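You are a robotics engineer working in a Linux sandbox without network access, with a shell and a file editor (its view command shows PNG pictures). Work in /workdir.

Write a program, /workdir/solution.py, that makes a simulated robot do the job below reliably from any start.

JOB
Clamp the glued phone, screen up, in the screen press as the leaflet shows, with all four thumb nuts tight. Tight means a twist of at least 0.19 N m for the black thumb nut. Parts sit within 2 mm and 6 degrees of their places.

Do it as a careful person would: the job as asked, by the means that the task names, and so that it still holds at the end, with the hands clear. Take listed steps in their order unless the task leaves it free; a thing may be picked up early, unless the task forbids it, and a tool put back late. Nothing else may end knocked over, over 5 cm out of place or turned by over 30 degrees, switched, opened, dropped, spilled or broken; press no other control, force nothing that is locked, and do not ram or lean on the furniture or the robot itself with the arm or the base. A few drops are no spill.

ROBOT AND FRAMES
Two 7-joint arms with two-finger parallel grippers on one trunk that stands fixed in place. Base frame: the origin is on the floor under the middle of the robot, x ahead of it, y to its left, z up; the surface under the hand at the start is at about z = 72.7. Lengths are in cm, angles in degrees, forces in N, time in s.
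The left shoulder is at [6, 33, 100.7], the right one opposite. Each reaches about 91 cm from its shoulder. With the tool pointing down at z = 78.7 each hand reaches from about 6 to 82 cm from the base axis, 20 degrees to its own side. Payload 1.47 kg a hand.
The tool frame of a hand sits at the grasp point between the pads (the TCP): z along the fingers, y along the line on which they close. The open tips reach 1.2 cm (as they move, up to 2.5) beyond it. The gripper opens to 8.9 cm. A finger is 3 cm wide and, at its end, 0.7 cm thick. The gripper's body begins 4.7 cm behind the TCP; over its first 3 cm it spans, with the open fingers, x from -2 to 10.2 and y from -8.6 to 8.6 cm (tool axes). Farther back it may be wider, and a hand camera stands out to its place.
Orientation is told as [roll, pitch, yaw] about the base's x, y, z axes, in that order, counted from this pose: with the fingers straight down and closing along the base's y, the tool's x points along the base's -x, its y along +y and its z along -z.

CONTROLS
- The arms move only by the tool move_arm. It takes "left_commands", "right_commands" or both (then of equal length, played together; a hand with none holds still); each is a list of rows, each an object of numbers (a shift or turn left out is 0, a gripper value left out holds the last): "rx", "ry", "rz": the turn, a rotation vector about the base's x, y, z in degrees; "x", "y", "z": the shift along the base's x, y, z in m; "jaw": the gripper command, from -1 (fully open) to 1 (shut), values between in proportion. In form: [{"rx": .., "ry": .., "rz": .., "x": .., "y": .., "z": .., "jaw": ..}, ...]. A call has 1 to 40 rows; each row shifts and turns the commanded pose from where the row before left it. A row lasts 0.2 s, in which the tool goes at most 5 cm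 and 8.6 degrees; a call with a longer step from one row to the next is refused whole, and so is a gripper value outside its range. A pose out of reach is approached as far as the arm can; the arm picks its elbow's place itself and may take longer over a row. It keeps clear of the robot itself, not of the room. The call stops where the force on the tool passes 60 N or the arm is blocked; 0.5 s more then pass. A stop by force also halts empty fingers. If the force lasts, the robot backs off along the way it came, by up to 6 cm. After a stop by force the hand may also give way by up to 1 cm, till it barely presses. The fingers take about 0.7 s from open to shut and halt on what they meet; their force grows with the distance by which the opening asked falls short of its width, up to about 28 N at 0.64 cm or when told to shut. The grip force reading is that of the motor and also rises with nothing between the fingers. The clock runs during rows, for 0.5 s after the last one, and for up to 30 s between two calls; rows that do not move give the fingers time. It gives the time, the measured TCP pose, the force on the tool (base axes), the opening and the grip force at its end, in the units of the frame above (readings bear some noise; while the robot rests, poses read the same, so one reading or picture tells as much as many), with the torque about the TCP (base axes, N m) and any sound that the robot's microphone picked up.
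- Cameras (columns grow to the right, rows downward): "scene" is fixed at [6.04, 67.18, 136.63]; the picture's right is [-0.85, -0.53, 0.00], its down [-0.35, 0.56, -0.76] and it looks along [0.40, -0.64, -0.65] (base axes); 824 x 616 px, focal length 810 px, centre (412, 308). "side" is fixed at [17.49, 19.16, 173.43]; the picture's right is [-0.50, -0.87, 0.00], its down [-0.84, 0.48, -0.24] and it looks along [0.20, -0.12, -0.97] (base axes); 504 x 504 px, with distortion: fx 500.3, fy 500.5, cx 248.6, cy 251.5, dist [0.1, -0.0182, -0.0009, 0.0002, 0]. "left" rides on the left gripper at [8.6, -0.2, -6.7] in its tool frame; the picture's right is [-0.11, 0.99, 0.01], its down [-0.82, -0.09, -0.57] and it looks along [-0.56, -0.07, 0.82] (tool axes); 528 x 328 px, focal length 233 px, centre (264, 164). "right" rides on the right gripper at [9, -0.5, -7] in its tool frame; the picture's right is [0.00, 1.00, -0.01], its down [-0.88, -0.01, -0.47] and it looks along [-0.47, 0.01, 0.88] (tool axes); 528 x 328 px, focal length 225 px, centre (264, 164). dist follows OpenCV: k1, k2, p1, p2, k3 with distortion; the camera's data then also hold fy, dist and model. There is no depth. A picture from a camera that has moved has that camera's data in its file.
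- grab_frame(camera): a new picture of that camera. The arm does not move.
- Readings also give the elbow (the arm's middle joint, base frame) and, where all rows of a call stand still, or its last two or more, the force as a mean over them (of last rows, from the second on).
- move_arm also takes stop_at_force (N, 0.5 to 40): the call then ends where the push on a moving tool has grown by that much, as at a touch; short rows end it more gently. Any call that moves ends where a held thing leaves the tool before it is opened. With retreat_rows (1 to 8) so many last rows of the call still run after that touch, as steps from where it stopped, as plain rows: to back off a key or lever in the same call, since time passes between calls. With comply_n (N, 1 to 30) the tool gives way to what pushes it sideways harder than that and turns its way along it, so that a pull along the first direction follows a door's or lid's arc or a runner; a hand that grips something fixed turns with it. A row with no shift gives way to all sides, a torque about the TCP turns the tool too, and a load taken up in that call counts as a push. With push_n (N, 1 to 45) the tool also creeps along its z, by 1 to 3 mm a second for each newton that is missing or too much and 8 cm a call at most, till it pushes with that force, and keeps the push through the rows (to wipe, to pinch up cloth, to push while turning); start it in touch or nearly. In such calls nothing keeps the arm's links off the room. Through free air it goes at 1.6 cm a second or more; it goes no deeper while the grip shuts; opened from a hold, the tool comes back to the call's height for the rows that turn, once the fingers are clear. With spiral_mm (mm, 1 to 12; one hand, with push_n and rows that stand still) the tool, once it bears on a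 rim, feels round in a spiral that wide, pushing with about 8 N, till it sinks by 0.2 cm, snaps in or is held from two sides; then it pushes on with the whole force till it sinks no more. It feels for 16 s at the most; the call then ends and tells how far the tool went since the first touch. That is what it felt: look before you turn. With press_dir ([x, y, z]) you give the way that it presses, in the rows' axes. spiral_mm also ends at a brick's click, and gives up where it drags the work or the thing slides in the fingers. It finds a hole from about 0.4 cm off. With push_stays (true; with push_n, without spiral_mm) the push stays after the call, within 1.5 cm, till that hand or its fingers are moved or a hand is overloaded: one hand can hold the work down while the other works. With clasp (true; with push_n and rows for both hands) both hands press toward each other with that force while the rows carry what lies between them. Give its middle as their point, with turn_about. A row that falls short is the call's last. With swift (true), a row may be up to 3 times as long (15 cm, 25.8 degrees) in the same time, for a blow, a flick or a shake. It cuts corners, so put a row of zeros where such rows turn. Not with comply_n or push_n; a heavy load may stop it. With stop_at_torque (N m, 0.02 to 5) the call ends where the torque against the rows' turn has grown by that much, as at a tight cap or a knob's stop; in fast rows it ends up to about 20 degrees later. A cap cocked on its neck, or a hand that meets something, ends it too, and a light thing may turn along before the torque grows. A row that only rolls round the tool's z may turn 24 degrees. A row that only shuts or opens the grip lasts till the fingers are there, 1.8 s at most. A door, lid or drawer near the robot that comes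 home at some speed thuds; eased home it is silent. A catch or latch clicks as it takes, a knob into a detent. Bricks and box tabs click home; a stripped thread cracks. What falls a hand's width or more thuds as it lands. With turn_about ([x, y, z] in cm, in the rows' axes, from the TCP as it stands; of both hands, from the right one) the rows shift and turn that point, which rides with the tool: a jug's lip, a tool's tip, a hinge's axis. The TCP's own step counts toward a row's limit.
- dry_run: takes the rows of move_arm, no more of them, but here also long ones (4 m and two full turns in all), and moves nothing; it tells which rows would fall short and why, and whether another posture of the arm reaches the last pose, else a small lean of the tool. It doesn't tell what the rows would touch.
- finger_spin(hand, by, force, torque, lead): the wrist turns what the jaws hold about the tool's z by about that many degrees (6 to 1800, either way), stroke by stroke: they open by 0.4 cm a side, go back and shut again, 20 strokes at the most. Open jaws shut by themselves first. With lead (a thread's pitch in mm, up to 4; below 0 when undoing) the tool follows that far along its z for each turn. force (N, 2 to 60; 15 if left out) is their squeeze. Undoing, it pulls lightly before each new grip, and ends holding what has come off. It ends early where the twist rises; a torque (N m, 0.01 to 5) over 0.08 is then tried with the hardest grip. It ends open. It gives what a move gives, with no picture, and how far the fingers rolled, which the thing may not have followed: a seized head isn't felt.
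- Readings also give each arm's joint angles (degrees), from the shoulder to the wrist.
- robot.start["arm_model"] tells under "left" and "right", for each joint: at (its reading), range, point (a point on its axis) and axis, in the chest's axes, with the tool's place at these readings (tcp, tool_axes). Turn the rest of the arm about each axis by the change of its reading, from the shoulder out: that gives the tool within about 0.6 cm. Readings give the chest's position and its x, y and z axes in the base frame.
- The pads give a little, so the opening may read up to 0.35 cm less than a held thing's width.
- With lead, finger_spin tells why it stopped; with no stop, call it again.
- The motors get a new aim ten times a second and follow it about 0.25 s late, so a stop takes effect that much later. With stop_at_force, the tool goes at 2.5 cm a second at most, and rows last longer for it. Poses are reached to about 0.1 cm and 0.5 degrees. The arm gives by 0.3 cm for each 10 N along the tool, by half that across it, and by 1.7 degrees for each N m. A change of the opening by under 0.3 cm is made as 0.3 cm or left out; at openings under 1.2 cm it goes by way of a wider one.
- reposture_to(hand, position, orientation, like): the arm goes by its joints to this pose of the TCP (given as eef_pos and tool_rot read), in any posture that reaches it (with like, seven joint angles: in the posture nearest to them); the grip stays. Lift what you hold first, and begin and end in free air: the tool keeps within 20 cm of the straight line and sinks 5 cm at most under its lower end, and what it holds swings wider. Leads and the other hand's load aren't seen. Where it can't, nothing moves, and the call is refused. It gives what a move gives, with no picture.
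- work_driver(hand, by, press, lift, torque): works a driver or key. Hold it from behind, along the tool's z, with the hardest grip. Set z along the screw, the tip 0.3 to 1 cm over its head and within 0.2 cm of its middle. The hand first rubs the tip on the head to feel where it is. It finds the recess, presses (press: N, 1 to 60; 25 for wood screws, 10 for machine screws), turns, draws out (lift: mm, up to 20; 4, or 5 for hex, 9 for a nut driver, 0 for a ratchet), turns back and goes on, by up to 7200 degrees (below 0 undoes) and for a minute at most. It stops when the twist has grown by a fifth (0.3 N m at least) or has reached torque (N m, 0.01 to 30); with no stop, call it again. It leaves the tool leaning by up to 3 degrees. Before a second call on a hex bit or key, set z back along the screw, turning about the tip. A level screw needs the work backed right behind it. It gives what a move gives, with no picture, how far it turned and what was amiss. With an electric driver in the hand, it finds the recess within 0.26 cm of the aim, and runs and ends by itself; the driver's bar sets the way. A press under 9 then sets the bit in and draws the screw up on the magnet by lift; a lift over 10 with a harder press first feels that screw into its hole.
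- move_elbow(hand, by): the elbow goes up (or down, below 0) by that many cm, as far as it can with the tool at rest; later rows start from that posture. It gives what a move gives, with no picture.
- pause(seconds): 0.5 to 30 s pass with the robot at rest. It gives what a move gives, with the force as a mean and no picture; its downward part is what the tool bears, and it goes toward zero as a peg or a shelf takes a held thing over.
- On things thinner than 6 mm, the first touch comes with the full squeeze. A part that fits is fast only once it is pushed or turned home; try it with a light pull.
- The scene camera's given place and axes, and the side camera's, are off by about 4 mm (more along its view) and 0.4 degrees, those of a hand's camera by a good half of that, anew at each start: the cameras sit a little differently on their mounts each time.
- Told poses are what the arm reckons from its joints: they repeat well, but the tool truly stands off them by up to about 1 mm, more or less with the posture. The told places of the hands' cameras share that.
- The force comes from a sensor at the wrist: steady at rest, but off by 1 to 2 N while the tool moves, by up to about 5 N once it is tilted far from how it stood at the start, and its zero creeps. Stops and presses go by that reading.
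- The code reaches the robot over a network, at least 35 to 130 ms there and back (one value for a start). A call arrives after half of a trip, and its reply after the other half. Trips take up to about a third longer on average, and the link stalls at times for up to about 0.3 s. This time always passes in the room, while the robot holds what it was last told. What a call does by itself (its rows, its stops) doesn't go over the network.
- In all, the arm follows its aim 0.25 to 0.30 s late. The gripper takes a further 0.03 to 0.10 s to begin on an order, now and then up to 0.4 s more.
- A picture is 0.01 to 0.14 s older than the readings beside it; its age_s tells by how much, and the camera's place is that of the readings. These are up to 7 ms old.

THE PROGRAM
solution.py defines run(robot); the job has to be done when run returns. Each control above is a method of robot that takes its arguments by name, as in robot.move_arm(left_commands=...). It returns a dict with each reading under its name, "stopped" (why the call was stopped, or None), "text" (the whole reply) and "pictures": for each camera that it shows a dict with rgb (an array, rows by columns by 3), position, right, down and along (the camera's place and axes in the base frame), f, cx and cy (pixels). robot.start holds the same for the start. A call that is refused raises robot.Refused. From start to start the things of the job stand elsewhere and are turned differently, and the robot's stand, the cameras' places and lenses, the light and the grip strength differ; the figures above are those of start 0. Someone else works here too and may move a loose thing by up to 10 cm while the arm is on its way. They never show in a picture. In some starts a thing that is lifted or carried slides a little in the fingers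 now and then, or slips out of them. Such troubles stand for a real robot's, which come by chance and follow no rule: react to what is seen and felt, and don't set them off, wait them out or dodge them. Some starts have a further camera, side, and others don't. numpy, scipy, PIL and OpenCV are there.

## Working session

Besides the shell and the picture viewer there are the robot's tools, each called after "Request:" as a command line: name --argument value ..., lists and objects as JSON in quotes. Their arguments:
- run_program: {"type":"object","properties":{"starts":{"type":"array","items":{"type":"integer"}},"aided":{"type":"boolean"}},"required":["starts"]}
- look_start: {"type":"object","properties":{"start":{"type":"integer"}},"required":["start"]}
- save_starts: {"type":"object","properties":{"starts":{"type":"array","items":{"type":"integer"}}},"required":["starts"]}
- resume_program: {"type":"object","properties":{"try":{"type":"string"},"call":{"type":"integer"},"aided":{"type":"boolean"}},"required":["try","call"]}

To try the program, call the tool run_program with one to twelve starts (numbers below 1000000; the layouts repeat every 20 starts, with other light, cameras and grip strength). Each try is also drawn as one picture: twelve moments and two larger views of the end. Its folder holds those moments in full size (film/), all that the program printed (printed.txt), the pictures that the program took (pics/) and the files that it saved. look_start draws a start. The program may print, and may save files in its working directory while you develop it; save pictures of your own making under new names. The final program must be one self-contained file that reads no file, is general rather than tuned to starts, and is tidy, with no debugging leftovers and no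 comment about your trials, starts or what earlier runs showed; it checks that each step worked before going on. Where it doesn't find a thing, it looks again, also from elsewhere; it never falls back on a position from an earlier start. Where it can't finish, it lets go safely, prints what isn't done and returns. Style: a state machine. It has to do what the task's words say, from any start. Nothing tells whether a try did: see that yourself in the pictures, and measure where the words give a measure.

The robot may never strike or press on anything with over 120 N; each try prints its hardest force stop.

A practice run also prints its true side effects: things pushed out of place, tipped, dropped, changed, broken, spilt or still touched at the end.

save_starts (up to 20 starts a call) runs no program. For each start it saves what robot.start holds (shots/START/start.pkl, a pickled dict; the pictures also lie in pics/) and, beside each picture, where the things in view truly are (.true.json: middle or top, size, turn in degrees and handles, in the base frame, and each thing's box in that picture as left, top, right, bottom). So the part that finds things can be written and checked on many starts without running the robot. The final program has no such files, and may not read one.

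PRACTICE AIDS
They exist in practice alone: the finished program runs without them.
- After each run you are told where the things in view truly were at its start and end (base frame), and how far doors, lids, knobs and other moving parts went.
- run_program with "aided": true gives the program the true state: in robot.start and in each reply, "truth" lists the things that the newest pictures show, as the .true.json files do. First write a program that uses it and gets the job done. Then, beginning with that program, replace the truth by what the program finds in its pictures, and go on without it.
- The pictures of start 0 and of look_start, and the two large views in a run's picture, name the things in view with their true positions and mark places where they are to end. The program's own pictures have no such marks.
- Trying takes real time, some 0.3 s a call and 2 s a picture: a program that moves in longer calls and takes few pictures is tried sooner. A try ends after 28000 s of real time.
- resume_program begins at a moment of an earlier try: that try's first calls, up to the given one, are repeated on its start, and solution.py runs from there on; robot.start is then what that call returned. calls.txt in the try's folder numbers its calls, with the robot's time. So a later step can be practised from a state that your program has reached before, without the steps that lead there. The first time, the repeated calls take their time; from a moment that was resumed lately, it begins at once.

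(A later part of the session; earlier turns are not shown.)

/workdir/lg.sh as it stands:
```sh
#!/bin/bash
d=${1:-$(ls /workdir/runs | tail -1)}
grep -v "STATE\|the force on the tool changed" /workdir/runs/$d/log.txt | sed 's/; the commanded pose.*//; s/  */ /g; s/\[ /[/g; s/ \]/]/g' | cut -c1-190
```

Request:
run_program --starts '[323,325,327,329,330,332,333,334,336,337,338,339]'

```text
start 323: the program ran to its end; ended at 1882 s after 996 calls; force stops 0; side effects: none; picture: runs/073_start323/film.png
truly, at the start (base frame, cm): brass dowel middle [41.9, 0.3, 75.9], turned 132.0 degrees; brass dowel middle [42.9, 16.2, 75.9], turned 28.0 degrees; blue mould middle [57.4, 8.2, 75.8], turned 96.0 degrees; glued phone middle [58.0, 16.1, 75.8], turned 96.0 degrees; foam pad middle [54.0, 24.4, 75.7], turned -76.0 degrees; clear pressure plate middle [67.0, -21.0, 76.9], turned -93.0 degrees; red stop sleeve middle [49.9, -29.9, 75.6], turned -1.0 degrees; white washer middle [55.4, -18.1, 75.6], turned -83.0 degrees; red stop sleeve middle [66.4, 17.4, 75.6], turned 158.0 degrees; white washer middle [56.9, -24.0, 75.6], turned -57.0 degrees; red stop sleeve middle [39.0, 18.1, 75.6], turned -67.0 degrees; white washer middle [58.3, -29.9, 75.6], turned 110.0 degrees; red stop sleeve middle [38.3, 22.5, 75.6], turned 99.0 degrees; white washer middle [60.0, -35.9, 75.6], turned -80.0 degrees; black thumb nut middle [50.4, -16.9, 75.3], turned 122.0 degrees; black thumb nut middle [44.0, -5.1, 75.3], turned -93.0 degrees
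truly, at the end (base frame, cm): brass dowel middle [53.4, -7.8, 76.4], turned 146.0 degrees; brass dowel middle [67.4, -5.1, 76.4], turned 146.0 degrees; blue mould middle [60.5, -6.5, 76.4], turned 101.0 degrees; glued phone middle [60.5, -6.5, 76.9], turned -79.0 degrees; foam pad middle [60.5, -6.4, 77.6], turned -79.0 degrees; clear pressure plate middle [60.4, -6.3, 79.4], turned -79.0 degrees; red stop sleeve middle [55.7, -12.1, 76.9], turned 97.0 degrees; white washer middle [55.7, -12.2, 78.9], turned -132.0 degrees; red stop sleeve middle [67.0, -10.0, 76.9], turned 125.0 degrees; white washer middle [65.2, -0.6, 78.9], turned -137.0 degrees; red stop sleeve middle [65.2, -0.7, 76.9], turned -115.0 degrees; white washer middle [53.8, -2.8, 78.9], turned 139.0 degrees; red stop sleeve middle [53.9, -2.9, 76.9], turned 34.0 degrees; white washer middle [67.0, -10.0, 78.9], turned -9.0 degrees; black thumb nut middle [65.1, -0.6, 79.8], turned -14.0 degrees; black thumb nut middle [55.6, -12.2, 79.8], turned -156.0 degrees
inspect: stopped in row 4 (left hand): the held thing left the tool; the commanded pose is now the measured o
The phone is clamped.

start 325: the program ran to its end; ended at 1296 s after 656 calls; force stops 0; side effects: sp sleeve1 on the floor; sp sleeve2 on the floor; picture: runs/073_start325/film.png
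truly, at the start (base frame, cm): brass dowel middle [73.5, -16.8, 72.5], turned 77.0 degrees; brass dowel middle [49.9, -7.8, 74.2], turned 165.0 degrees; blue mould middle [65.2, -4.9, 74.1], turned 73.0 degrees; glued phone middle [65.5, 4.0, 74.1], turned 88.0 degrees; foam pad middle [67.8, 12.1, 74.0], turned -103.0 degrees; clear pressure plate middle [60.5, -41.0, 74.8], turned 143.0 degrees; red stop sleeve middle [54.6, 4.0, 73.8], turned 102.0 degrees; white washer middle [50.5, -24.5, 73.9], turned -106.0 degrees; red stop sleeve middle [47.5, 12.3, 73.1], turned -72.0 degrees; white washer middle [49.2, -30.2, 73.9], turned 74.0 degrees; red stop sleeve middle [41.2, -14.8, 73.1], turned -43.0 degrees; white washer middle [47.8, -35.9, 73.9], turned -83.0 degrees; red stop sleeve middle [50.2, 20.8, 73.1], turned 96.0 degrees; white washer middle [46.5, -41.6, 73.9], turned 69.0 degrees; black thumb nut middle [60.7, -27.7, 73.6], turned 8.0 degrees; black thumb nut middle [37.2, -47.9, 72.9], turned 73.0 degrees
truly, at the end (base frame, cm): 
insert: the mould is not seen in the fingers
insert: the mould is not seen in the fingers
choose: no pad is to be seen
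insert: stopped in row 4 (left hand): the held thing left the tool; the commanded pose is now the measured o
choose: no sleeve is to be seen
choose: no sleeve is to be seen
choose: no sleeve is to be seen
choose: no sleeve is to be seen
choose: no sleeve is to be seen
choose: no sleeve is to be seen
choose: no sleeve is to be seen
choose: no sleeve is to be seen
Not done: 2 x sleeve to fit, 1 x plate to fit, 4 x washer to fit, 4 x nut to fit.

start 327: the program ran to its end; ended at 1441 s after 772 calls; force stops 0; side effects: none; picture: runs/073_start327/film.png
truly, at the start (base frame, cm): brass dowel middle [30.3, 26.4, 75.8], turned 120.0 degrees; brass dowel middle [30.7, -6.7, 75.8], turned -26.0 degrees; blue mould middle [44.7, 15.0, 75.7], turned 97.0 degrees; glued phone middle [42.0, 25.1, 75.7], turned -88.0 degrees; foam pad middle [42.5, 33.9, 75.6], turned -88.0 degrees; clear pressure plate middle [45.1, -27.4, 76.0], turned 159.0 degrees; red stop sleeve middle [31.3, 39.4, 74.7], turned -95.0 degrees; white washer middle [35.4, -7.2, 75.5], turned -77.0 degrees; red stop sleeve middle [53.3, 22.3, 75.5], turned -63.0 degrees; white washer middle [35.7, -13.2, 75.5], turned -105.0 degrees; red stop sleeve middle [23.9, 21.1, 74.7], turned -134.0 degrees; white washer middle [35.9, -19.2, 75.5], turned -100.0 degrees; red stop sleeve middle [28.7, 28.6, 75.5], turned -137.0 degrees; white washer middle [36.2, -25.3, 75.5], turned 106.0 degrees; black thumb nut middle [49.0, -6.0, 75.2], turned 15.0 degrees; black thumb nut middle [41.4, -6.7, 75.2], turned 82.0 degrees
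truly, at the end (base frame, cm): brass dowel middle [49.3, 4.1, 76.3], turned -130.0 degrees; brass dowel middle [35.4, 2.6, 76.3], turned 51.0 degrees; blue mould middle [42.4, 3.4, 76.3], turned 96.0 degrees; glued phone middle [42.5, 3.4, 76.8], turned -84.0 degrees; foam pad middle [42.4, 3.3, 77.4], turned -84.0 degrees; clear pressure plate middle [42.5, 3.4, 79.2], turned 96.0 degrees; red stop sleeve middle [36.2, 7.4, 76.8], turned 164.0 degrees; white washer middle [37.3, -2.0, 78.7], turned -104.0 degrees; red stop sleeve middle [37.4, -1.9, 76.8], turned -138.0 degrees; white washer middle [48.5, -0.7, 78.7], turned -131.0 degrees; red stop sleeve middle [48.6, -0.6, 76.8], turned 170.0 degrees; white washer middle [36.3, 7.3, 78.7], turned -95.0 degrees; red stop sleeve middle [47.5, 8.6, 76.8], turned 88.0 degrees; white washer middle [47.5, 8.6, 78.7], turned 79.0 degrees; black thumb nut middle [37.3, -1.9, 79.6], turned -41.0 degrees; black thumb nut middle [48.5, -0.7, 79.6], turned 3.0 degrees
The phone is clamped.

start 329: the program ran to its end; ended at 1899 s after 986 calls; force stops 0; side effects: none; picture: runs/073_start329/film.png
truly, at the start (base frame, cm): brass dowel middle [38.3, -15.1, 74.2], turned -18.0 degrees; brass dowel middle [31.9, 6.7, 73.4], turned -29.0 degrees; blue mould middle [51.2, 10.2, 74.0], turned 102.0 degrees; glued phone middle [51.4, 18.6, 74.0], turned 104.0 degrees; foam pad middle [48.3, 25.9, 73.9], turned -80.0 degrees; clear pressure plate middle [57.8, -17.9, 75.1], turned 25.0 degrees; red stop sleeve middle [61.3, 22.0, 72.9], turned 100.0 degrees; white washer middle [46.8, -14.0, 73.8], turned -65.0 degrees; red stop sleeve middle [62.3, 14.1, 73.1], turned 29.0 degrees; white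 washer middle [47.9, -19.7, 73.8], turned 97.0 degrees; red stop sleeve middle [41.7, 14.1, 73.8], turned 100.0 degrees; white washer middle [48.9, -25.4, 73.8], turned -65.0 degrees; red stop sleeve middle [32.8, 1.4, 73.1], turned -117.0 degrees; white washer middle [49.9, -31.0, 73.8], turned 108.0 degrees; black thumb nut middle [42.6, -29.1, 73.6], turned -70.0 degrees; black thumb nut middle [56.0, -32.8, 73.6], turned -98.0 degrees
truly, at the end (base frame, cm): brass dowel middle [59.3, -1.9, 74.6], turned -18.0 degrees; brass dowel middle [46.0, -4.1, 74.6], turned -36.0 degrees; blue mould middle [52.7, -2.9, 74.6], turned 99.0 degrees; glued phone middle [52.7, -2.9, 75.1], turned -80.0 degrees; foam pad middle [52.7, -2.9, 75.7], turned -81.0 degrees; clear pressure plate middle [52.6, -3.0, 77.4], turned 99.0 degrees; red stop sleeve middle [48.0, -8.3, 75.1], turned 48.0 degrees; white washer middle [58.7, -6.6, 76.9], turned -81.0 degrees; red stop sleeve middle [58.7, -6.5, 75.1], turned -4.0 degrees; white washer middle [48.0, -8.3, 76.9], turned 37.0 degrees; red stop sleeve middle [57.3, 2.3, 75.1], turned 53.0 degrees; white washer middle [57.3, 2.3, 76.9], turned -129.0 degrees; red stop sleeve middle [46.6, 0.6, 75.1], turned -149.0 degrees; white washer middle [46.5, 0.6, 76.9], turned -117.0 degrees; black thumb nut middle [48.0, -8.3, 77.8], turned 36.0 degrees; black thumb nut middle [46.6, 0.5, 77.8], turned -58.0 degrees
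inspect: stopped in row 5 (right hand): the held thing left the tool; the commanded pose is now the measured 
The phone is clamped.

start 330: the program ran to its end; ended at 2045 s after 1052 calls; force stops 0; side effects: none; picture: runs/073_start330/film.png
truly, at the start (base frame, cm): brass dowel middle [44.4, -16.5, 73.7], turned -32.0 degrees; brass dowel middle [51.0, -46.6, 73.7], turned 5.0 degrees; blue mould middle [64.1, 2.3, 74.3], turned 95.0 degrees; glued phone middle [65.3, 10.6, 74.3], turned 85.0 degrees; foam pad middle [61.9, 20.1, 74.2], turned -87.0 degrees; clear pressure plate middle [66.1, -41.7, 74.6], turned 145.0 degrees; red stop sleeve middle [76.0, 13.0, 73.2], turned -73.0 degrees; white washer middle [55.7, -20.5, 74.2], turned -89.0 degrees; red stop sleeve middle [46.3, 19.7, 74.1], turned -141.0 degrees; white washer middle [55.9, -26.3, 74.2], turned -104.0 degrees; red stop sleeve middle [43.9, -4.3, 73.4], turned 60.0 degrees; white washer middle [56.3, -32.3, 74.2], turned 94.0 degrees; red stop sleeve middle [43.8, 11.4, 73.4], turned -103.0 degrees; white washer middle [56.7, -38.2, 74.2], turned -71.0 degrees; black thumb nut middle [60.9, -24.6, 73.9], turned 126.0 degrees; black thumb nut middle [44.6, -22.1, 73.1], turned 158.0 degrees
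truly, at the end (base frame, cm): brass dowel middle [55.8, -10.0, 75.0], turned -42.0 degrees; brass dowel middle [69.7, -9.2, 75.0], turned 48.0 degrees; blue mould middle [62.8, -9.6, 74.9], turned 93.0 degrees; glued phone middle [62.8, -9.7, 75.4], turned -87.0 degrees; foam pad middle [62.8, -9.6, 76.1], turned -86.0 degrees; clear pressure plate middle [62.8, -9.5, 77.8], turned 93.0 degrees; red stop sleeve middle [68.6, -13.8, 75.5], turned -21.0 degrees; white washer middle [57.5, -14.5, 77.3], turned -133.0 degrees; red stop sleeve middle [68.0, -4.7, 75.5], turned 83.0 degrees; white washer middle [68.6, -13.9, 77.3], turned -152.0 degrees; red stop sleeve middle [57.0, -5.3, 75.5], turned 119.0 degrees; red stop sleeve middle [57.5, -14.5, 75.5], turned -63.0 degrees; black thumb nut middle [68.0, -4.7, 78.2], turned 138.0 degrees; black thumb nut middle [68.6, -13.9, 78.2], turned 172.0 degrees; black thumb nut middle [57.5, -14.5, 78.2], turned 117.0 degrees; black thumb nut middle [57.0, -5.4, 78.2], turned -120.0 degrees
pick: the phone did not come up
insert: stopped in row 3 (left hand): the force on the tool changed by as much as was asked; the commanded p
inspect: the mould is gone from its place
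The phone is clamped.

start 332: the program ran to its end; ended at 1859 s after 1054 calls; force stops 0; side effects: none; picture: runs/073_start332/film.png
truly, at the start (base frame, cm): brass dowel middle [72.7, -2.2, 74.0], turned 8.0 degrees; brass dowel middle [52.9, -43.3, 74.0], turned 132.0 degrees; blue mould middle [59.1, 7.3, 74.6], turned 109.0 degrees; glued phone middle [56.3, 14.8, 74.6], turned 99.0 degrees; foam pad middle [55.2, 22.6, 74.5], turned -79.0 degrees; clear pressure plate middle [70.9, -24.9, 75.5], turned -156.0 degrees; red stop sleeve middle [36.8, 14.6, 73.7], turned 151.0 degrees; white washer middle [54.6, -17.1, 74.4], turned 117.0 degrees; red stop sleeve middle [38.8, 4.8, 73.7], turned -44.0 degrees; white washer middle [55.6, -22.7, 74.4], turned -98.0 degrees; red stop sleeve middle [42.4, 27.1, 73.7], turned -106.0 degrees; white washer middle [56.7, -28.3, 74.4], turned 110.0 degrees; red stop sleeve middle [48.4, 4.0, 74.4], turned -153.0 degrees; white washer middle [57.8, -34.0, 74.4], turned 115.0 degrees; black thumb nut middle [54.3, -38.1, 74.2], turned -163.0 degrees; black thumb nut middle [45.9, -7.5, 74.2], turned 56.0 degrees
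truly, at the end (base frame, cm): brass dowel middle [66.6, -4.5, 75.2], turned -17.0 degrees; brass dowel middle [53.5, -7.1, 75.2], turned -107.0 degrees; blue mould middle [60.1, -5.8, 75.2], turned 102.0 degrees; glued phone middle [60.1, -5.8, 75.6], turned -78.0 degrees; foam pad middle [60.1, -5.8, 76.3], turned -79.0 degrees; clear pressure plate middle [60.1, -5.7, 78.0], turned -79.0 degrees; red stop sleeve middle [66.2, -9.0, 75.7], turned -164.0 degrees; white washer middle [66.3, -9.0, 77.5], turned 161.0 degrees; red stop sleeve middle [54.0, -2.5, 75.7], turned -88.0 degrees; white washer middle [55.7, -11.1, 77.5], turned -158.0 degrees; red stop sleeve middle [64.5, -0.3, 75.7], turned 180.0 degrees; white washer middle [64.5, -0.3, 77.5], turned -161.0 degrees; red stop sleeve middle [55.7, -11.1, 75.7], turned -94.0 degrees; white washer middle [54.0, -2.4, 77.5], turned -138.0 degrees; black thumb nut middle [64.5, -0.3, 78.4], turned 89.0 degrees; black thumb nut middle [66.2, -9.0, 78.4], turned -164.0 degrees
insert: stopped in row 3 (left hand): the force on the tool changed by as much as was asked; the commanded p
The phone is clamped.

start 333: the program ran to its end; ended at 1910 s after 1016 calls; force stops 0; side effects: none; picture: runs/073_start333/film.png
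truly, at the start (base frame, cm): brass dowel middle [38.6, -8.7, 75.6], turned -147.0 degrees; brass dowel middle [34.6, -41.7, 74.8], turned 166.0 degrees; blue mould middle [52.7, 3.6, 75.4], turned 77.0 degrees; glued phone middle [53.6, 12.9, 75.4], turned -113.0 degrees; foam pad middle [56.0, 22.5, 75.3], turned -98.0 degrees; clear pressure plate middle [49.4, -35.0, 76.1], turned 110.0 degrees; red stop sleeve middle [65.2, -7.3, 74.3], turned 72.0 degrees; white washer middle [41.5, -17.0, 75.2], turned -117.0 degrees; red stop sleeve middle [43.5, 23.4, 75.2], turned 73.0 degrees; white washer middle [40.7, -23.0, 75.2], turned 60.0 degrees; red stop sleeve middle [39.4, 16.2, 75.2], turned -155.0 degrees; white washer middle [39.9, -29.2, 75.2], turned 83.0 degrees; red stop sleeve middle [34.6, 9.4, 74.4], turned 126.0 degrees; white washer middle [38.9, -35.2, 75.2], turned -107.0 degrees; black thumb nut middle [51.2, -17.6, 75.0], turned 115.0 degrees; black thumb nut middle [29.8, -35.1, 75.0], turned -99.0 degrees
truly, at the end (base frame, cm): brass dowel middle [43.8, -6.6, 76.1], turned -143.0 degrees; brass dowel middle [57.8, -8.5, 76.1], turned -143.0 degrees; blue mould middle [50.9, -7.5, 76.0], turned 82.0 degrees; glued phone middle [50.8, -7.5, 76.5], turned -98.0 degrees; foam pad middle [50.8, -7.6, 77.2], turned -98.0 degrees; clear pressure plate middle [50.8, -7.5, 79.0], turned 82.0 degrees; red stop sleeve middle [55.8, -12.9, 76.6], turned 46.0 degrees; white washer middle [57.0, -3.7, 78.5], turned -119.0 degrees; red stop sleeve middle [44.5, -11.4, 76.6], turned 59.0 degrees; white washer middle [45.8, -2.2, 78.5], turned 121.0 degrees; red stop sleeve middle [57.1, -3.6, 76.6], turned 134.0 degrees; white washer middle [44.5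, -11.4, 78.5], turned 174.0 degrees; red stop sleeve middle [45.8, -2.1, 76.6], turned 60.0 degrees; white washer middle [55.8, -13.0, 78.5], turned -167.0 degrees; black thumb nut middle [45.7, -2.1, 79.4], turned 147.0 degrees; black thumb nut middle [44.5, -11.5, 79.4], turned 3.0 degrees
insert: stopped in row 4 (right hand): the held thing left the tool; the commanded pose is now the measured 
insert: stopped in row 12 (left hand): the held thing left the tool; the commanded pose is now the measured 
The phone is clamped.

start 334: the program ran to its end; ended at 1937 s after 1041 calls; force stops 0; side effects: none; picture: runs/073_start334/film.png
truly, at the start (base frame, cm): brass dowel middle [53.9, 25.7, 75.5], turned -17.0 degrees; brass dowel middle [52.0, 12.7, 75.5], turned -84.0 degrees; blue mould middle [68.0, 12.1, 75.4], turned 76.0 degrees; glued phone middle [72.0, 20.4, 75.4], turned -96.0 degrees; foam pad middle [71.9, 28.6, 75.3], turned -104.0 degrees; clear pressure plate middle [62.9, -19.7, 76.4], turned 55.0 degrees; red stop sleeve middle [47.3, 10.6, 74.4], turned -38.0 degrees; white washer middle [54.4, -7.6, 75.2], turned -108.0 degrees; red stop sleeve middle [60.8, 20.8, 75.2], turned 167.0 degrees; white washer middle [53.1, -13.3, 75.2], turned -88.0 degrees; red stop sleeve middle [56.9, 14.0, 75.2], turned 71.0 degrees; white washer middle [51.7, -18.9, 75.2], turned 57.0 degrees; red stop sleeve middle [57.7, 27.7, 75.2], turned -66.0 degrees; white washer middle [50.4, -24.6, 75.2], turned -108.0 degrees; black thumb nut middle [49.2, -10.5, 75.0], turned 46.0 degrees; black thumb nut middle [47.4, 4.7, 74.3], turned 136.0 degrees
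truly, at the end (base frame, cm): brass dowel middle [70.7, -1.2, 76.0], turned 28.0 degrees; brass dowel middle [57.6, 2.1, 76.0], turned -59.0 degrees; blue mould middle [64.2, 0.5, 76.0], turned 76.0 degrees; glued phone middle [64.2, 0.5, 76.4], turned -104.0 degrees; foam pad middle [64.2, 0.4, 77.1], turned -105.0 degrees; clear pressure plate middle [64.1, 0.4, 78.8], turned 76.0 degrees; red stop sleeve middle [57.9, -2.6, 76.5], turned -126.0 degrees; white washer middle [57.9, -2.6, 78.3], turned -140.0 degrees; red stop sleeve middle [60.0, 6.1, 76.5], turned 61.0 degrees; white washer middle [70.5, 3.5, 78.3], turned -36.0 degrees; red stop sleeve middle [70.6, 3.5, 76.5], turned 99.0 degrees; white washer middle [60.1, 6.1, 78.3], turned 23.0 degrees; red stop sleeve middle [68.4, -5.2, 76.5], turned 158.0 degrees; white washer middle [68.5, -5.2, 78.3], turned -172.0 degrees; black thumb nut middle [60.0, 6.1, 79.2], turned -144.0 degrees; black thumb nut middle [70.6, 3.5, 79.2], turned -115.0 degrees
inspect: stopped in row 9 (left hand): the held thing left the tool; the commanded pose is now the measured o
The phone is clamped.

start 336: the program ran to its end; ended at 1618 s after 876 calls; force stops 0; side effects: none; picture: runs/073_start336/film.png
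truly, at the start (base frame, cm): brass dowel middle [31.8, 21.9, 74.3], turned 141.0 degrees; brass dowel middle [32.7, 17.7, 74.3], turned 60.0 degrees; blue mould middle [47.2, 14.3, 74.2], turned -94.0 degrees; glued phone middle [47.8, 23.2, 74.2], turned 88.0 degrees; foam pad middle [49.1, 31.2, 74.1], turned -92.0 degrees; clear pressure plate middle [49.1, -20.4, 75.0], turned -100.0 degrees; red stop sleeve middle [43.7, 38.2, 73.2], turned 138.0 degrees; white washer middle [39.4, -8.3, 74.0], turned -80.0 degrees; red stop sleeve middle [35.6, 33.0, 74.0], turned -151.0 degrees; white washer middle [39.3, -14.2, 74.0], turned 74.0 degrees; red stop sleeve middle [36.7, 21.0, 74.0], turned 50.0 degrees; white washer middle [39.1, -20.1, 74.0], turned 76.0 degrees; red stop sleeve middle [37.9, 31.2, 74.0], turned 166.0 degrees; white washer middle [38.9, -26.0, 74.0], turned -82.0 degrees; black thumb nut middle [29.8, -0.4, 73.1], turned 162.0 degrees; black thumb nut middle [34.0, -10.4, 73.8], turned -153.0 degrees
truly, at the end (base frame, cm): brass dowel middle [54.2, 1.5, 74.8], turned 132.0 degrees; brass dowel middle [40.5, 1.8, 74.8], turned 44.0 degrees; blue mould middle [47.4, 1.6, 74.8], turned -92.0 degrees; glued phone middle [47.4, 1.6, 75.2], turned -91.0 degrees; foam pad middle [47.3, 1.7, 75.9], turned -91.0 degrees; clear pressure plate middle [47.4, 1.8, 77.6], turned -92.0 degrees; red stop sleeve middle [41.8, -2.7, 75.3], turned 34.0 degrees; white washer middle [41.8, -2.8, 77.2], turned -79.0 degrees; red stop sleeve middle [42.0, 6.4, 75.3], turned 117.0 degrees; white washer middle [52.8, -3.0, 77.2], turned 55.0 degrees; red stop sleeve middle [53.0, 6.2, 75.3], turned 34.0 degrees; white washer middle [53.0, 6.1, 77.2],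 turned 64.0 degrees; red stop sleeve middle [52.8, -3.0, 75.3], turned 109.0 degrees; white washer middle [41.9, 6.4, 77.2], turned -98.0 degrees; black thumb nut middle [41.9, 6.4, 78.1], turned 165.0 degrees; black thumb nut middle [41.7, -2.7, 78.1], turned -61.0 degrees
The phone is clamped.

start 337: the program ran to its end; ended at 1545 s after 819 calls; force stops 0; side effects: none; picture: runs/073_start337/film.png
truly, at the start (base frame, cm): brass dowel middle [37.8, -19.6, 75.5], turned 146.0 degrees; brass dowel middle [50.4, 18.5, 75.5], turned 29.0 degrees; blue mould middle [59.4, 10.2, 75.4], turned 87.0 degrees; glued phone middle [59.2, 18.1, 75.4], turned -97.0 degrees; foam pad middle [59.9, 28.4, 75.3], turned -96.0 degrees; clear pressure plate middle [58.7, -17.7, 76.5], turned 83.0 degrees; red stop sleeve middle [41.7, 1.4, 75.1], turned 6.0 degrees; white washer middle [46.5, -12.2, 75.2], turned -78.0 degrees; red stop sleeve middle [39.3, 4.6, 75.1], turned -108.0 degrees; white washer middle [45.8, -18.4, 75.2], turned -118.0 degrees; red stop sleeve middle [48.9, 12.5, 75.1], turned -146.0 degrees; white washer middle [45.1, -24.6, 75.2], turned -92.0 degrees; red stop sleeve middle [48.8, 24.0, 75.1], turned -109.0 degrees; white washer middle [44.5, -30.7, 75.2], turned 92.0 degrees; black thumb nut middle [39.5, 20.5, 74.3], turned -33.0 degrees; black thumb nut middle [41.9, -34.3, 74.9], turned 141.0 degrees
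truly, at the end (base frame, cm): brass dowel middle [62.7, -3.5, 76.0], turned 175.0 degrees; brass dowel middle [48.5, -1.6, 76.1], turned 12.0 degrees; blue mould middle [55.5, -2.6, 76.0], turned 83.0 degrees; glued phone middle [55.5, -2.5, 76.5], turned -97.0 degrees; foam pad middle [55.6, -2.6, 77.2], turned -97.0 degrees; clear pressure plate middle [55.6, -2.5, 79.0], turned 82.0 degrees; red stop sleeve middle [49.2, -6.5, 76.5], turned -56.0 degrees; white washer middle [50.4, 2.9, 78.5], turned -106.0 degrees; red stop sleeve middle [50.5, 3.0, 76.5], turned -168.0 degrees; white washer middle [61.9, 1.5, 78.5], turned -165.0 degrees; red stop sleeve middle [61.9, 1.4, 76.5], turned 138.0 degrees; white washer middle [49.2, -6.5, 78.5], turned -138.0 degrees; red stop sleeve middle [60.7, -8.1, 76.5], turned 159.0 degrees; white washer middle [60.8, -8.0, 78.5], turned 31.0 degrees; black thumb nut middle [49.2, -6.5, 79.4], turned -27.0 degrees; black thumb nut middle [61.9, 1.5, 79.4], turned -143.0 degrees
The phone is clamped.

start 338: the program ran to its end; ended at 1733 s after 919 calls; force stops 0; side effects: none; picture: runs/073_start338/film.png
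truly, at the start (base frame, cm): brass dowel middle [54.6, -22.8, 75.9], turned -17.0 degrees; brass dowel middle [36.1, 1.1, 75.9], turned -136.0 degrees; blue mould middle [48.9, 5.6, 75.7], turned 66.0 degrees; glued phone middle [51.5, 13.2, 75.7], turned -108.0 degrees; foam pad middle [52.5, 23.2, 75.6], turned -97.0 degrees; clear pressure plate middle [48.7, -37.8, 76.3], turned 148.0 degrees; red stop sleeve middle [55.5, -17.3, 75.5], turned -37.0 degrees; white washer middle [38.4, -17.3, 75.5], turned 96.0 degrees; red stop sleeve middle [30.8, 8.4, 74.7], turned 19.0 degrees; white washer middle [37.7, -23.4, 75.5], turned -113.0 degrees; red stop sleeve middle [59.9, 0.9, 75.5], turned 150.0 degrees; white washer middle [37.0, -29.5, 75.5], turned 106.0 degrees; red stop sleeve middle [41.7, 29.6, 74.7], turned -67.0 degrees; white washer middle [36.2, -35.7, 75.5], turned 78.0 degrees; black thumb nut middle [30.6, -26.7, 75.3], turned -87.0 degrees; black thumb nut middle [36.7, -40.4, 75.3], turned 3.0 degrees
truly, at the end (base frame, cm): brass dowel middle [53.6, -8.6, 76.4], turned 36.0 degrees; brass dowel middle [39.5, -6.3, 76.4], turned -144.0 degrees; blue mould middle [46.6, -7.5, 76.3], turned 81.0 degrees; glued phone middle [46.5, -7.5, 76.8], turned -100.0 degrees; foam pad middle [46.6, -7.5, 77.5], turned -99.0 degrees; clear pressure plate middle [46.5, -7.4, 79.4], turned 81.0 degrees; red stop sleeve middle [51.5, -13.1, 76.9], turned -38.0 degrees; white washer middle [41.6, -1.7, 78.9], turned 110.0 degrees; red stop sleeve middle [40.0, -11.3, 76.9], turned -29.0 degrees; white washer middle [53.0, -3.6, 78.9], turned -130.0 degrees; red stop sleeve middle [53.0, -3.7, 76.9], turned 88.0 degrees; white washer middle [40.1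, -11.2, 78.9], turned 89.0 degrees; red stop sleeve middle [41.6, -1.8, 76.9], turned -159.0 degrees; white washer middle [51.4, -13.1, 78.9], turned 44.0 degrees; black thumb nut middle [40.0, -11.2, 79.8], turned 159.0 degrees; black thumb nut middle [51.4, -13.1, 79.8], turned 172.0 degrees
pick: the nut is not where it was seen
inspect: the hand fell short
The phone is clamped.

start 339: the program ran to its end; ended at 1493 s after 746 calls; force stops 1, the hardest at 60 N; side effects: none; picture: runs/073_start339/film.png
truly, at the start (base frame, cm): brass dowel middle [57.9, -16.2, 74.1], turned -137.0 degrees; brass dowel middle [52.7, -29.3, 73.3], turned -30.0 degrees; blue mould middle [69.3, 2.6, 73.9], turned -69.0 degrees; glued phone middle [66.3, 9.7, 73.9], turned 105.0 degrees; foam pad middle [65.7, 18.6, 73.8], turned -82.0 degrees; clear pressure plate middle [73.6, -36.6, 74.6], turned -165.0 degrees; red stop sleeve middle [53.4, -7.7, 73.7], turned 91.0 degrees; white washer middle [62.8, -22.1, 73.7], turned -88.0 degrees; red stop sleeve middle [47.7, 8.4, 73.0], turned -154.0 degrees; white washer middle [63.5, -27.9, 73.7], turned 103.0 degrees; red stop sleeve middle [51.5, 1.2, 73.7], turned 14.0 degrees; white washer middle [64.4, -33.7, 73.7], turned 85.0 degrees; red stop sleeve middle [53.5, 19.0, 73.7], turned 156.0 degrees; white washer middle [65.3, -39.6, 73.7], turned -98.0 degrees; black thumb nut middle [50.3, -13.0, 72.8], turned 179.0 degrees; black thumb nut middle [56.1, -11.6, 73.5], turned -70.0 degrees
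truly, at the end (base frame, cm): 
inspect: stopped in row 12 (right hand): the held thing left the tool; the commanded pose is now the measured
choose: no washer is within reach
drag: no washer is within reach
pick: the washer is not where it was seen
drag: no washer is within reach
choose: no washer is within reach
Not done: 1 x washer to fit, 4 x nut to fit.
```

```bash
cd /workdir && ls runs | tail -14 && cat dl.sh && cat final.sh && wc -l src/*.py
```

```text
071_start214
072_start217
073_start323
073_start325
073_start327
073_start329
073_start330
073_start332
073_start333
073_start334
073_start336
073_start337
073_start338
073_start339
#!/bin/bash
# drop log: only the due kind's stock lines
./lg.sh $1 | awk '/MOVE|DROP|DRAG/{k=$3} /stock/{if($3!=k)next} /MOVE|DROP|DRAG|stock|SETBACK|check/{print substr($0,1,150)}'
#!/bin/bash
# the final build: no debugging lines
cd /workdir
cat src/p[1-9]*.py | grep -v '#DBG' > ${1:-solution.py}
python -m py_compile ${1:-solution.py}
   106 src/p1_geometry.py
   267 src/p2_models.py
   282 src/p3_vision.py
   393 src/p4_bench.py
   232 src/p5_arm.py
   319 src/p6_plan.py
   780 src/p7_job.py
  2379 total
```

```bash
cd /workdir && grep -il blocked runs/073_start*/log.txt runs/073_start*/calls.txt; ls runs/073_start325 | head -30; cat runs/073_start325/printed.txt | tail -40
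```

```text
c0000_SURVEY.pkl
c0026_GAUGE.pkl
c0050_SEARCH.pkl
c0069_CHOOSE.pkl
c0072_PICK.pkl
c0080_INSERT.pkl
c0080_INSPECT.pkl
c0103_PRESS_HOME.pkl
c0108_CHECK.pkl
c0108_CHOOSE.pkl
c0109_PICK.pkl
c0121_SET_ASIDE.pkl
c0132_CHOOSE.pkl
c0135_PICK.pkl
c0143_INSERT.pkl
c0143_INSPECT.pkl
c0157_PRESS_HOME.pkl
c0162_CHECK.pkl
c0162_CHOOSE.pkl
c0163_PICK.pkl
c0172_INSPECT.pkl
c0175_INSERT.pkl
c0177_RECOVER.pkl
c0178_INSERT.pkl
c0180_RECOVER.pkl
c0188_SEARCH.pkl
c0207_CHOOSE.pkl
c0210_PICK.pkl
c0219_INSPECT.pkl
c0224_INSERT.pkl
insert: the mould is not seen in the fingers
insert: the mould is not seen in the fingers
choose: no pad is to be seen
insert: stopped in row 4 (left hand): the held thing left the tool; the commanded pose is now the measured o
choose: no sleeve is to be seen
choose: no sleeve is to be seen
choose: no sleeve is to be seen
choose: no sleeve is to be seen
choose: no sleeve is to be seen
choose: no sleeve is to be seen
choose: no sleeve is to be seen
choose: no sleeve is to be seen
Not done: 2 x sleeve to fit, 1 x plate to fit, 4 x washer to fit, 4 x nut to fit.
```

```bash
cd /workdir && cat lg.sh; ./lg.sh runs/073_start325 | cut -c1-170 | grep -v "^ *[0-9]* *stock" | head -150
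```

```text
#!/bin/bash
d=${1:-$(ls /workdir/runs | tail -1)}
grep -v "STATE\|the force on the tool changed" /workdir/runs/$d/log.txt | sed 's/; the commanded pose.*//; s/  */ /g; s/\[ /[/g; s/ \]/]/g' | cut -c1-190grep: /workdir/runs/runs/073_start325/log.txt: No such file or directory
```

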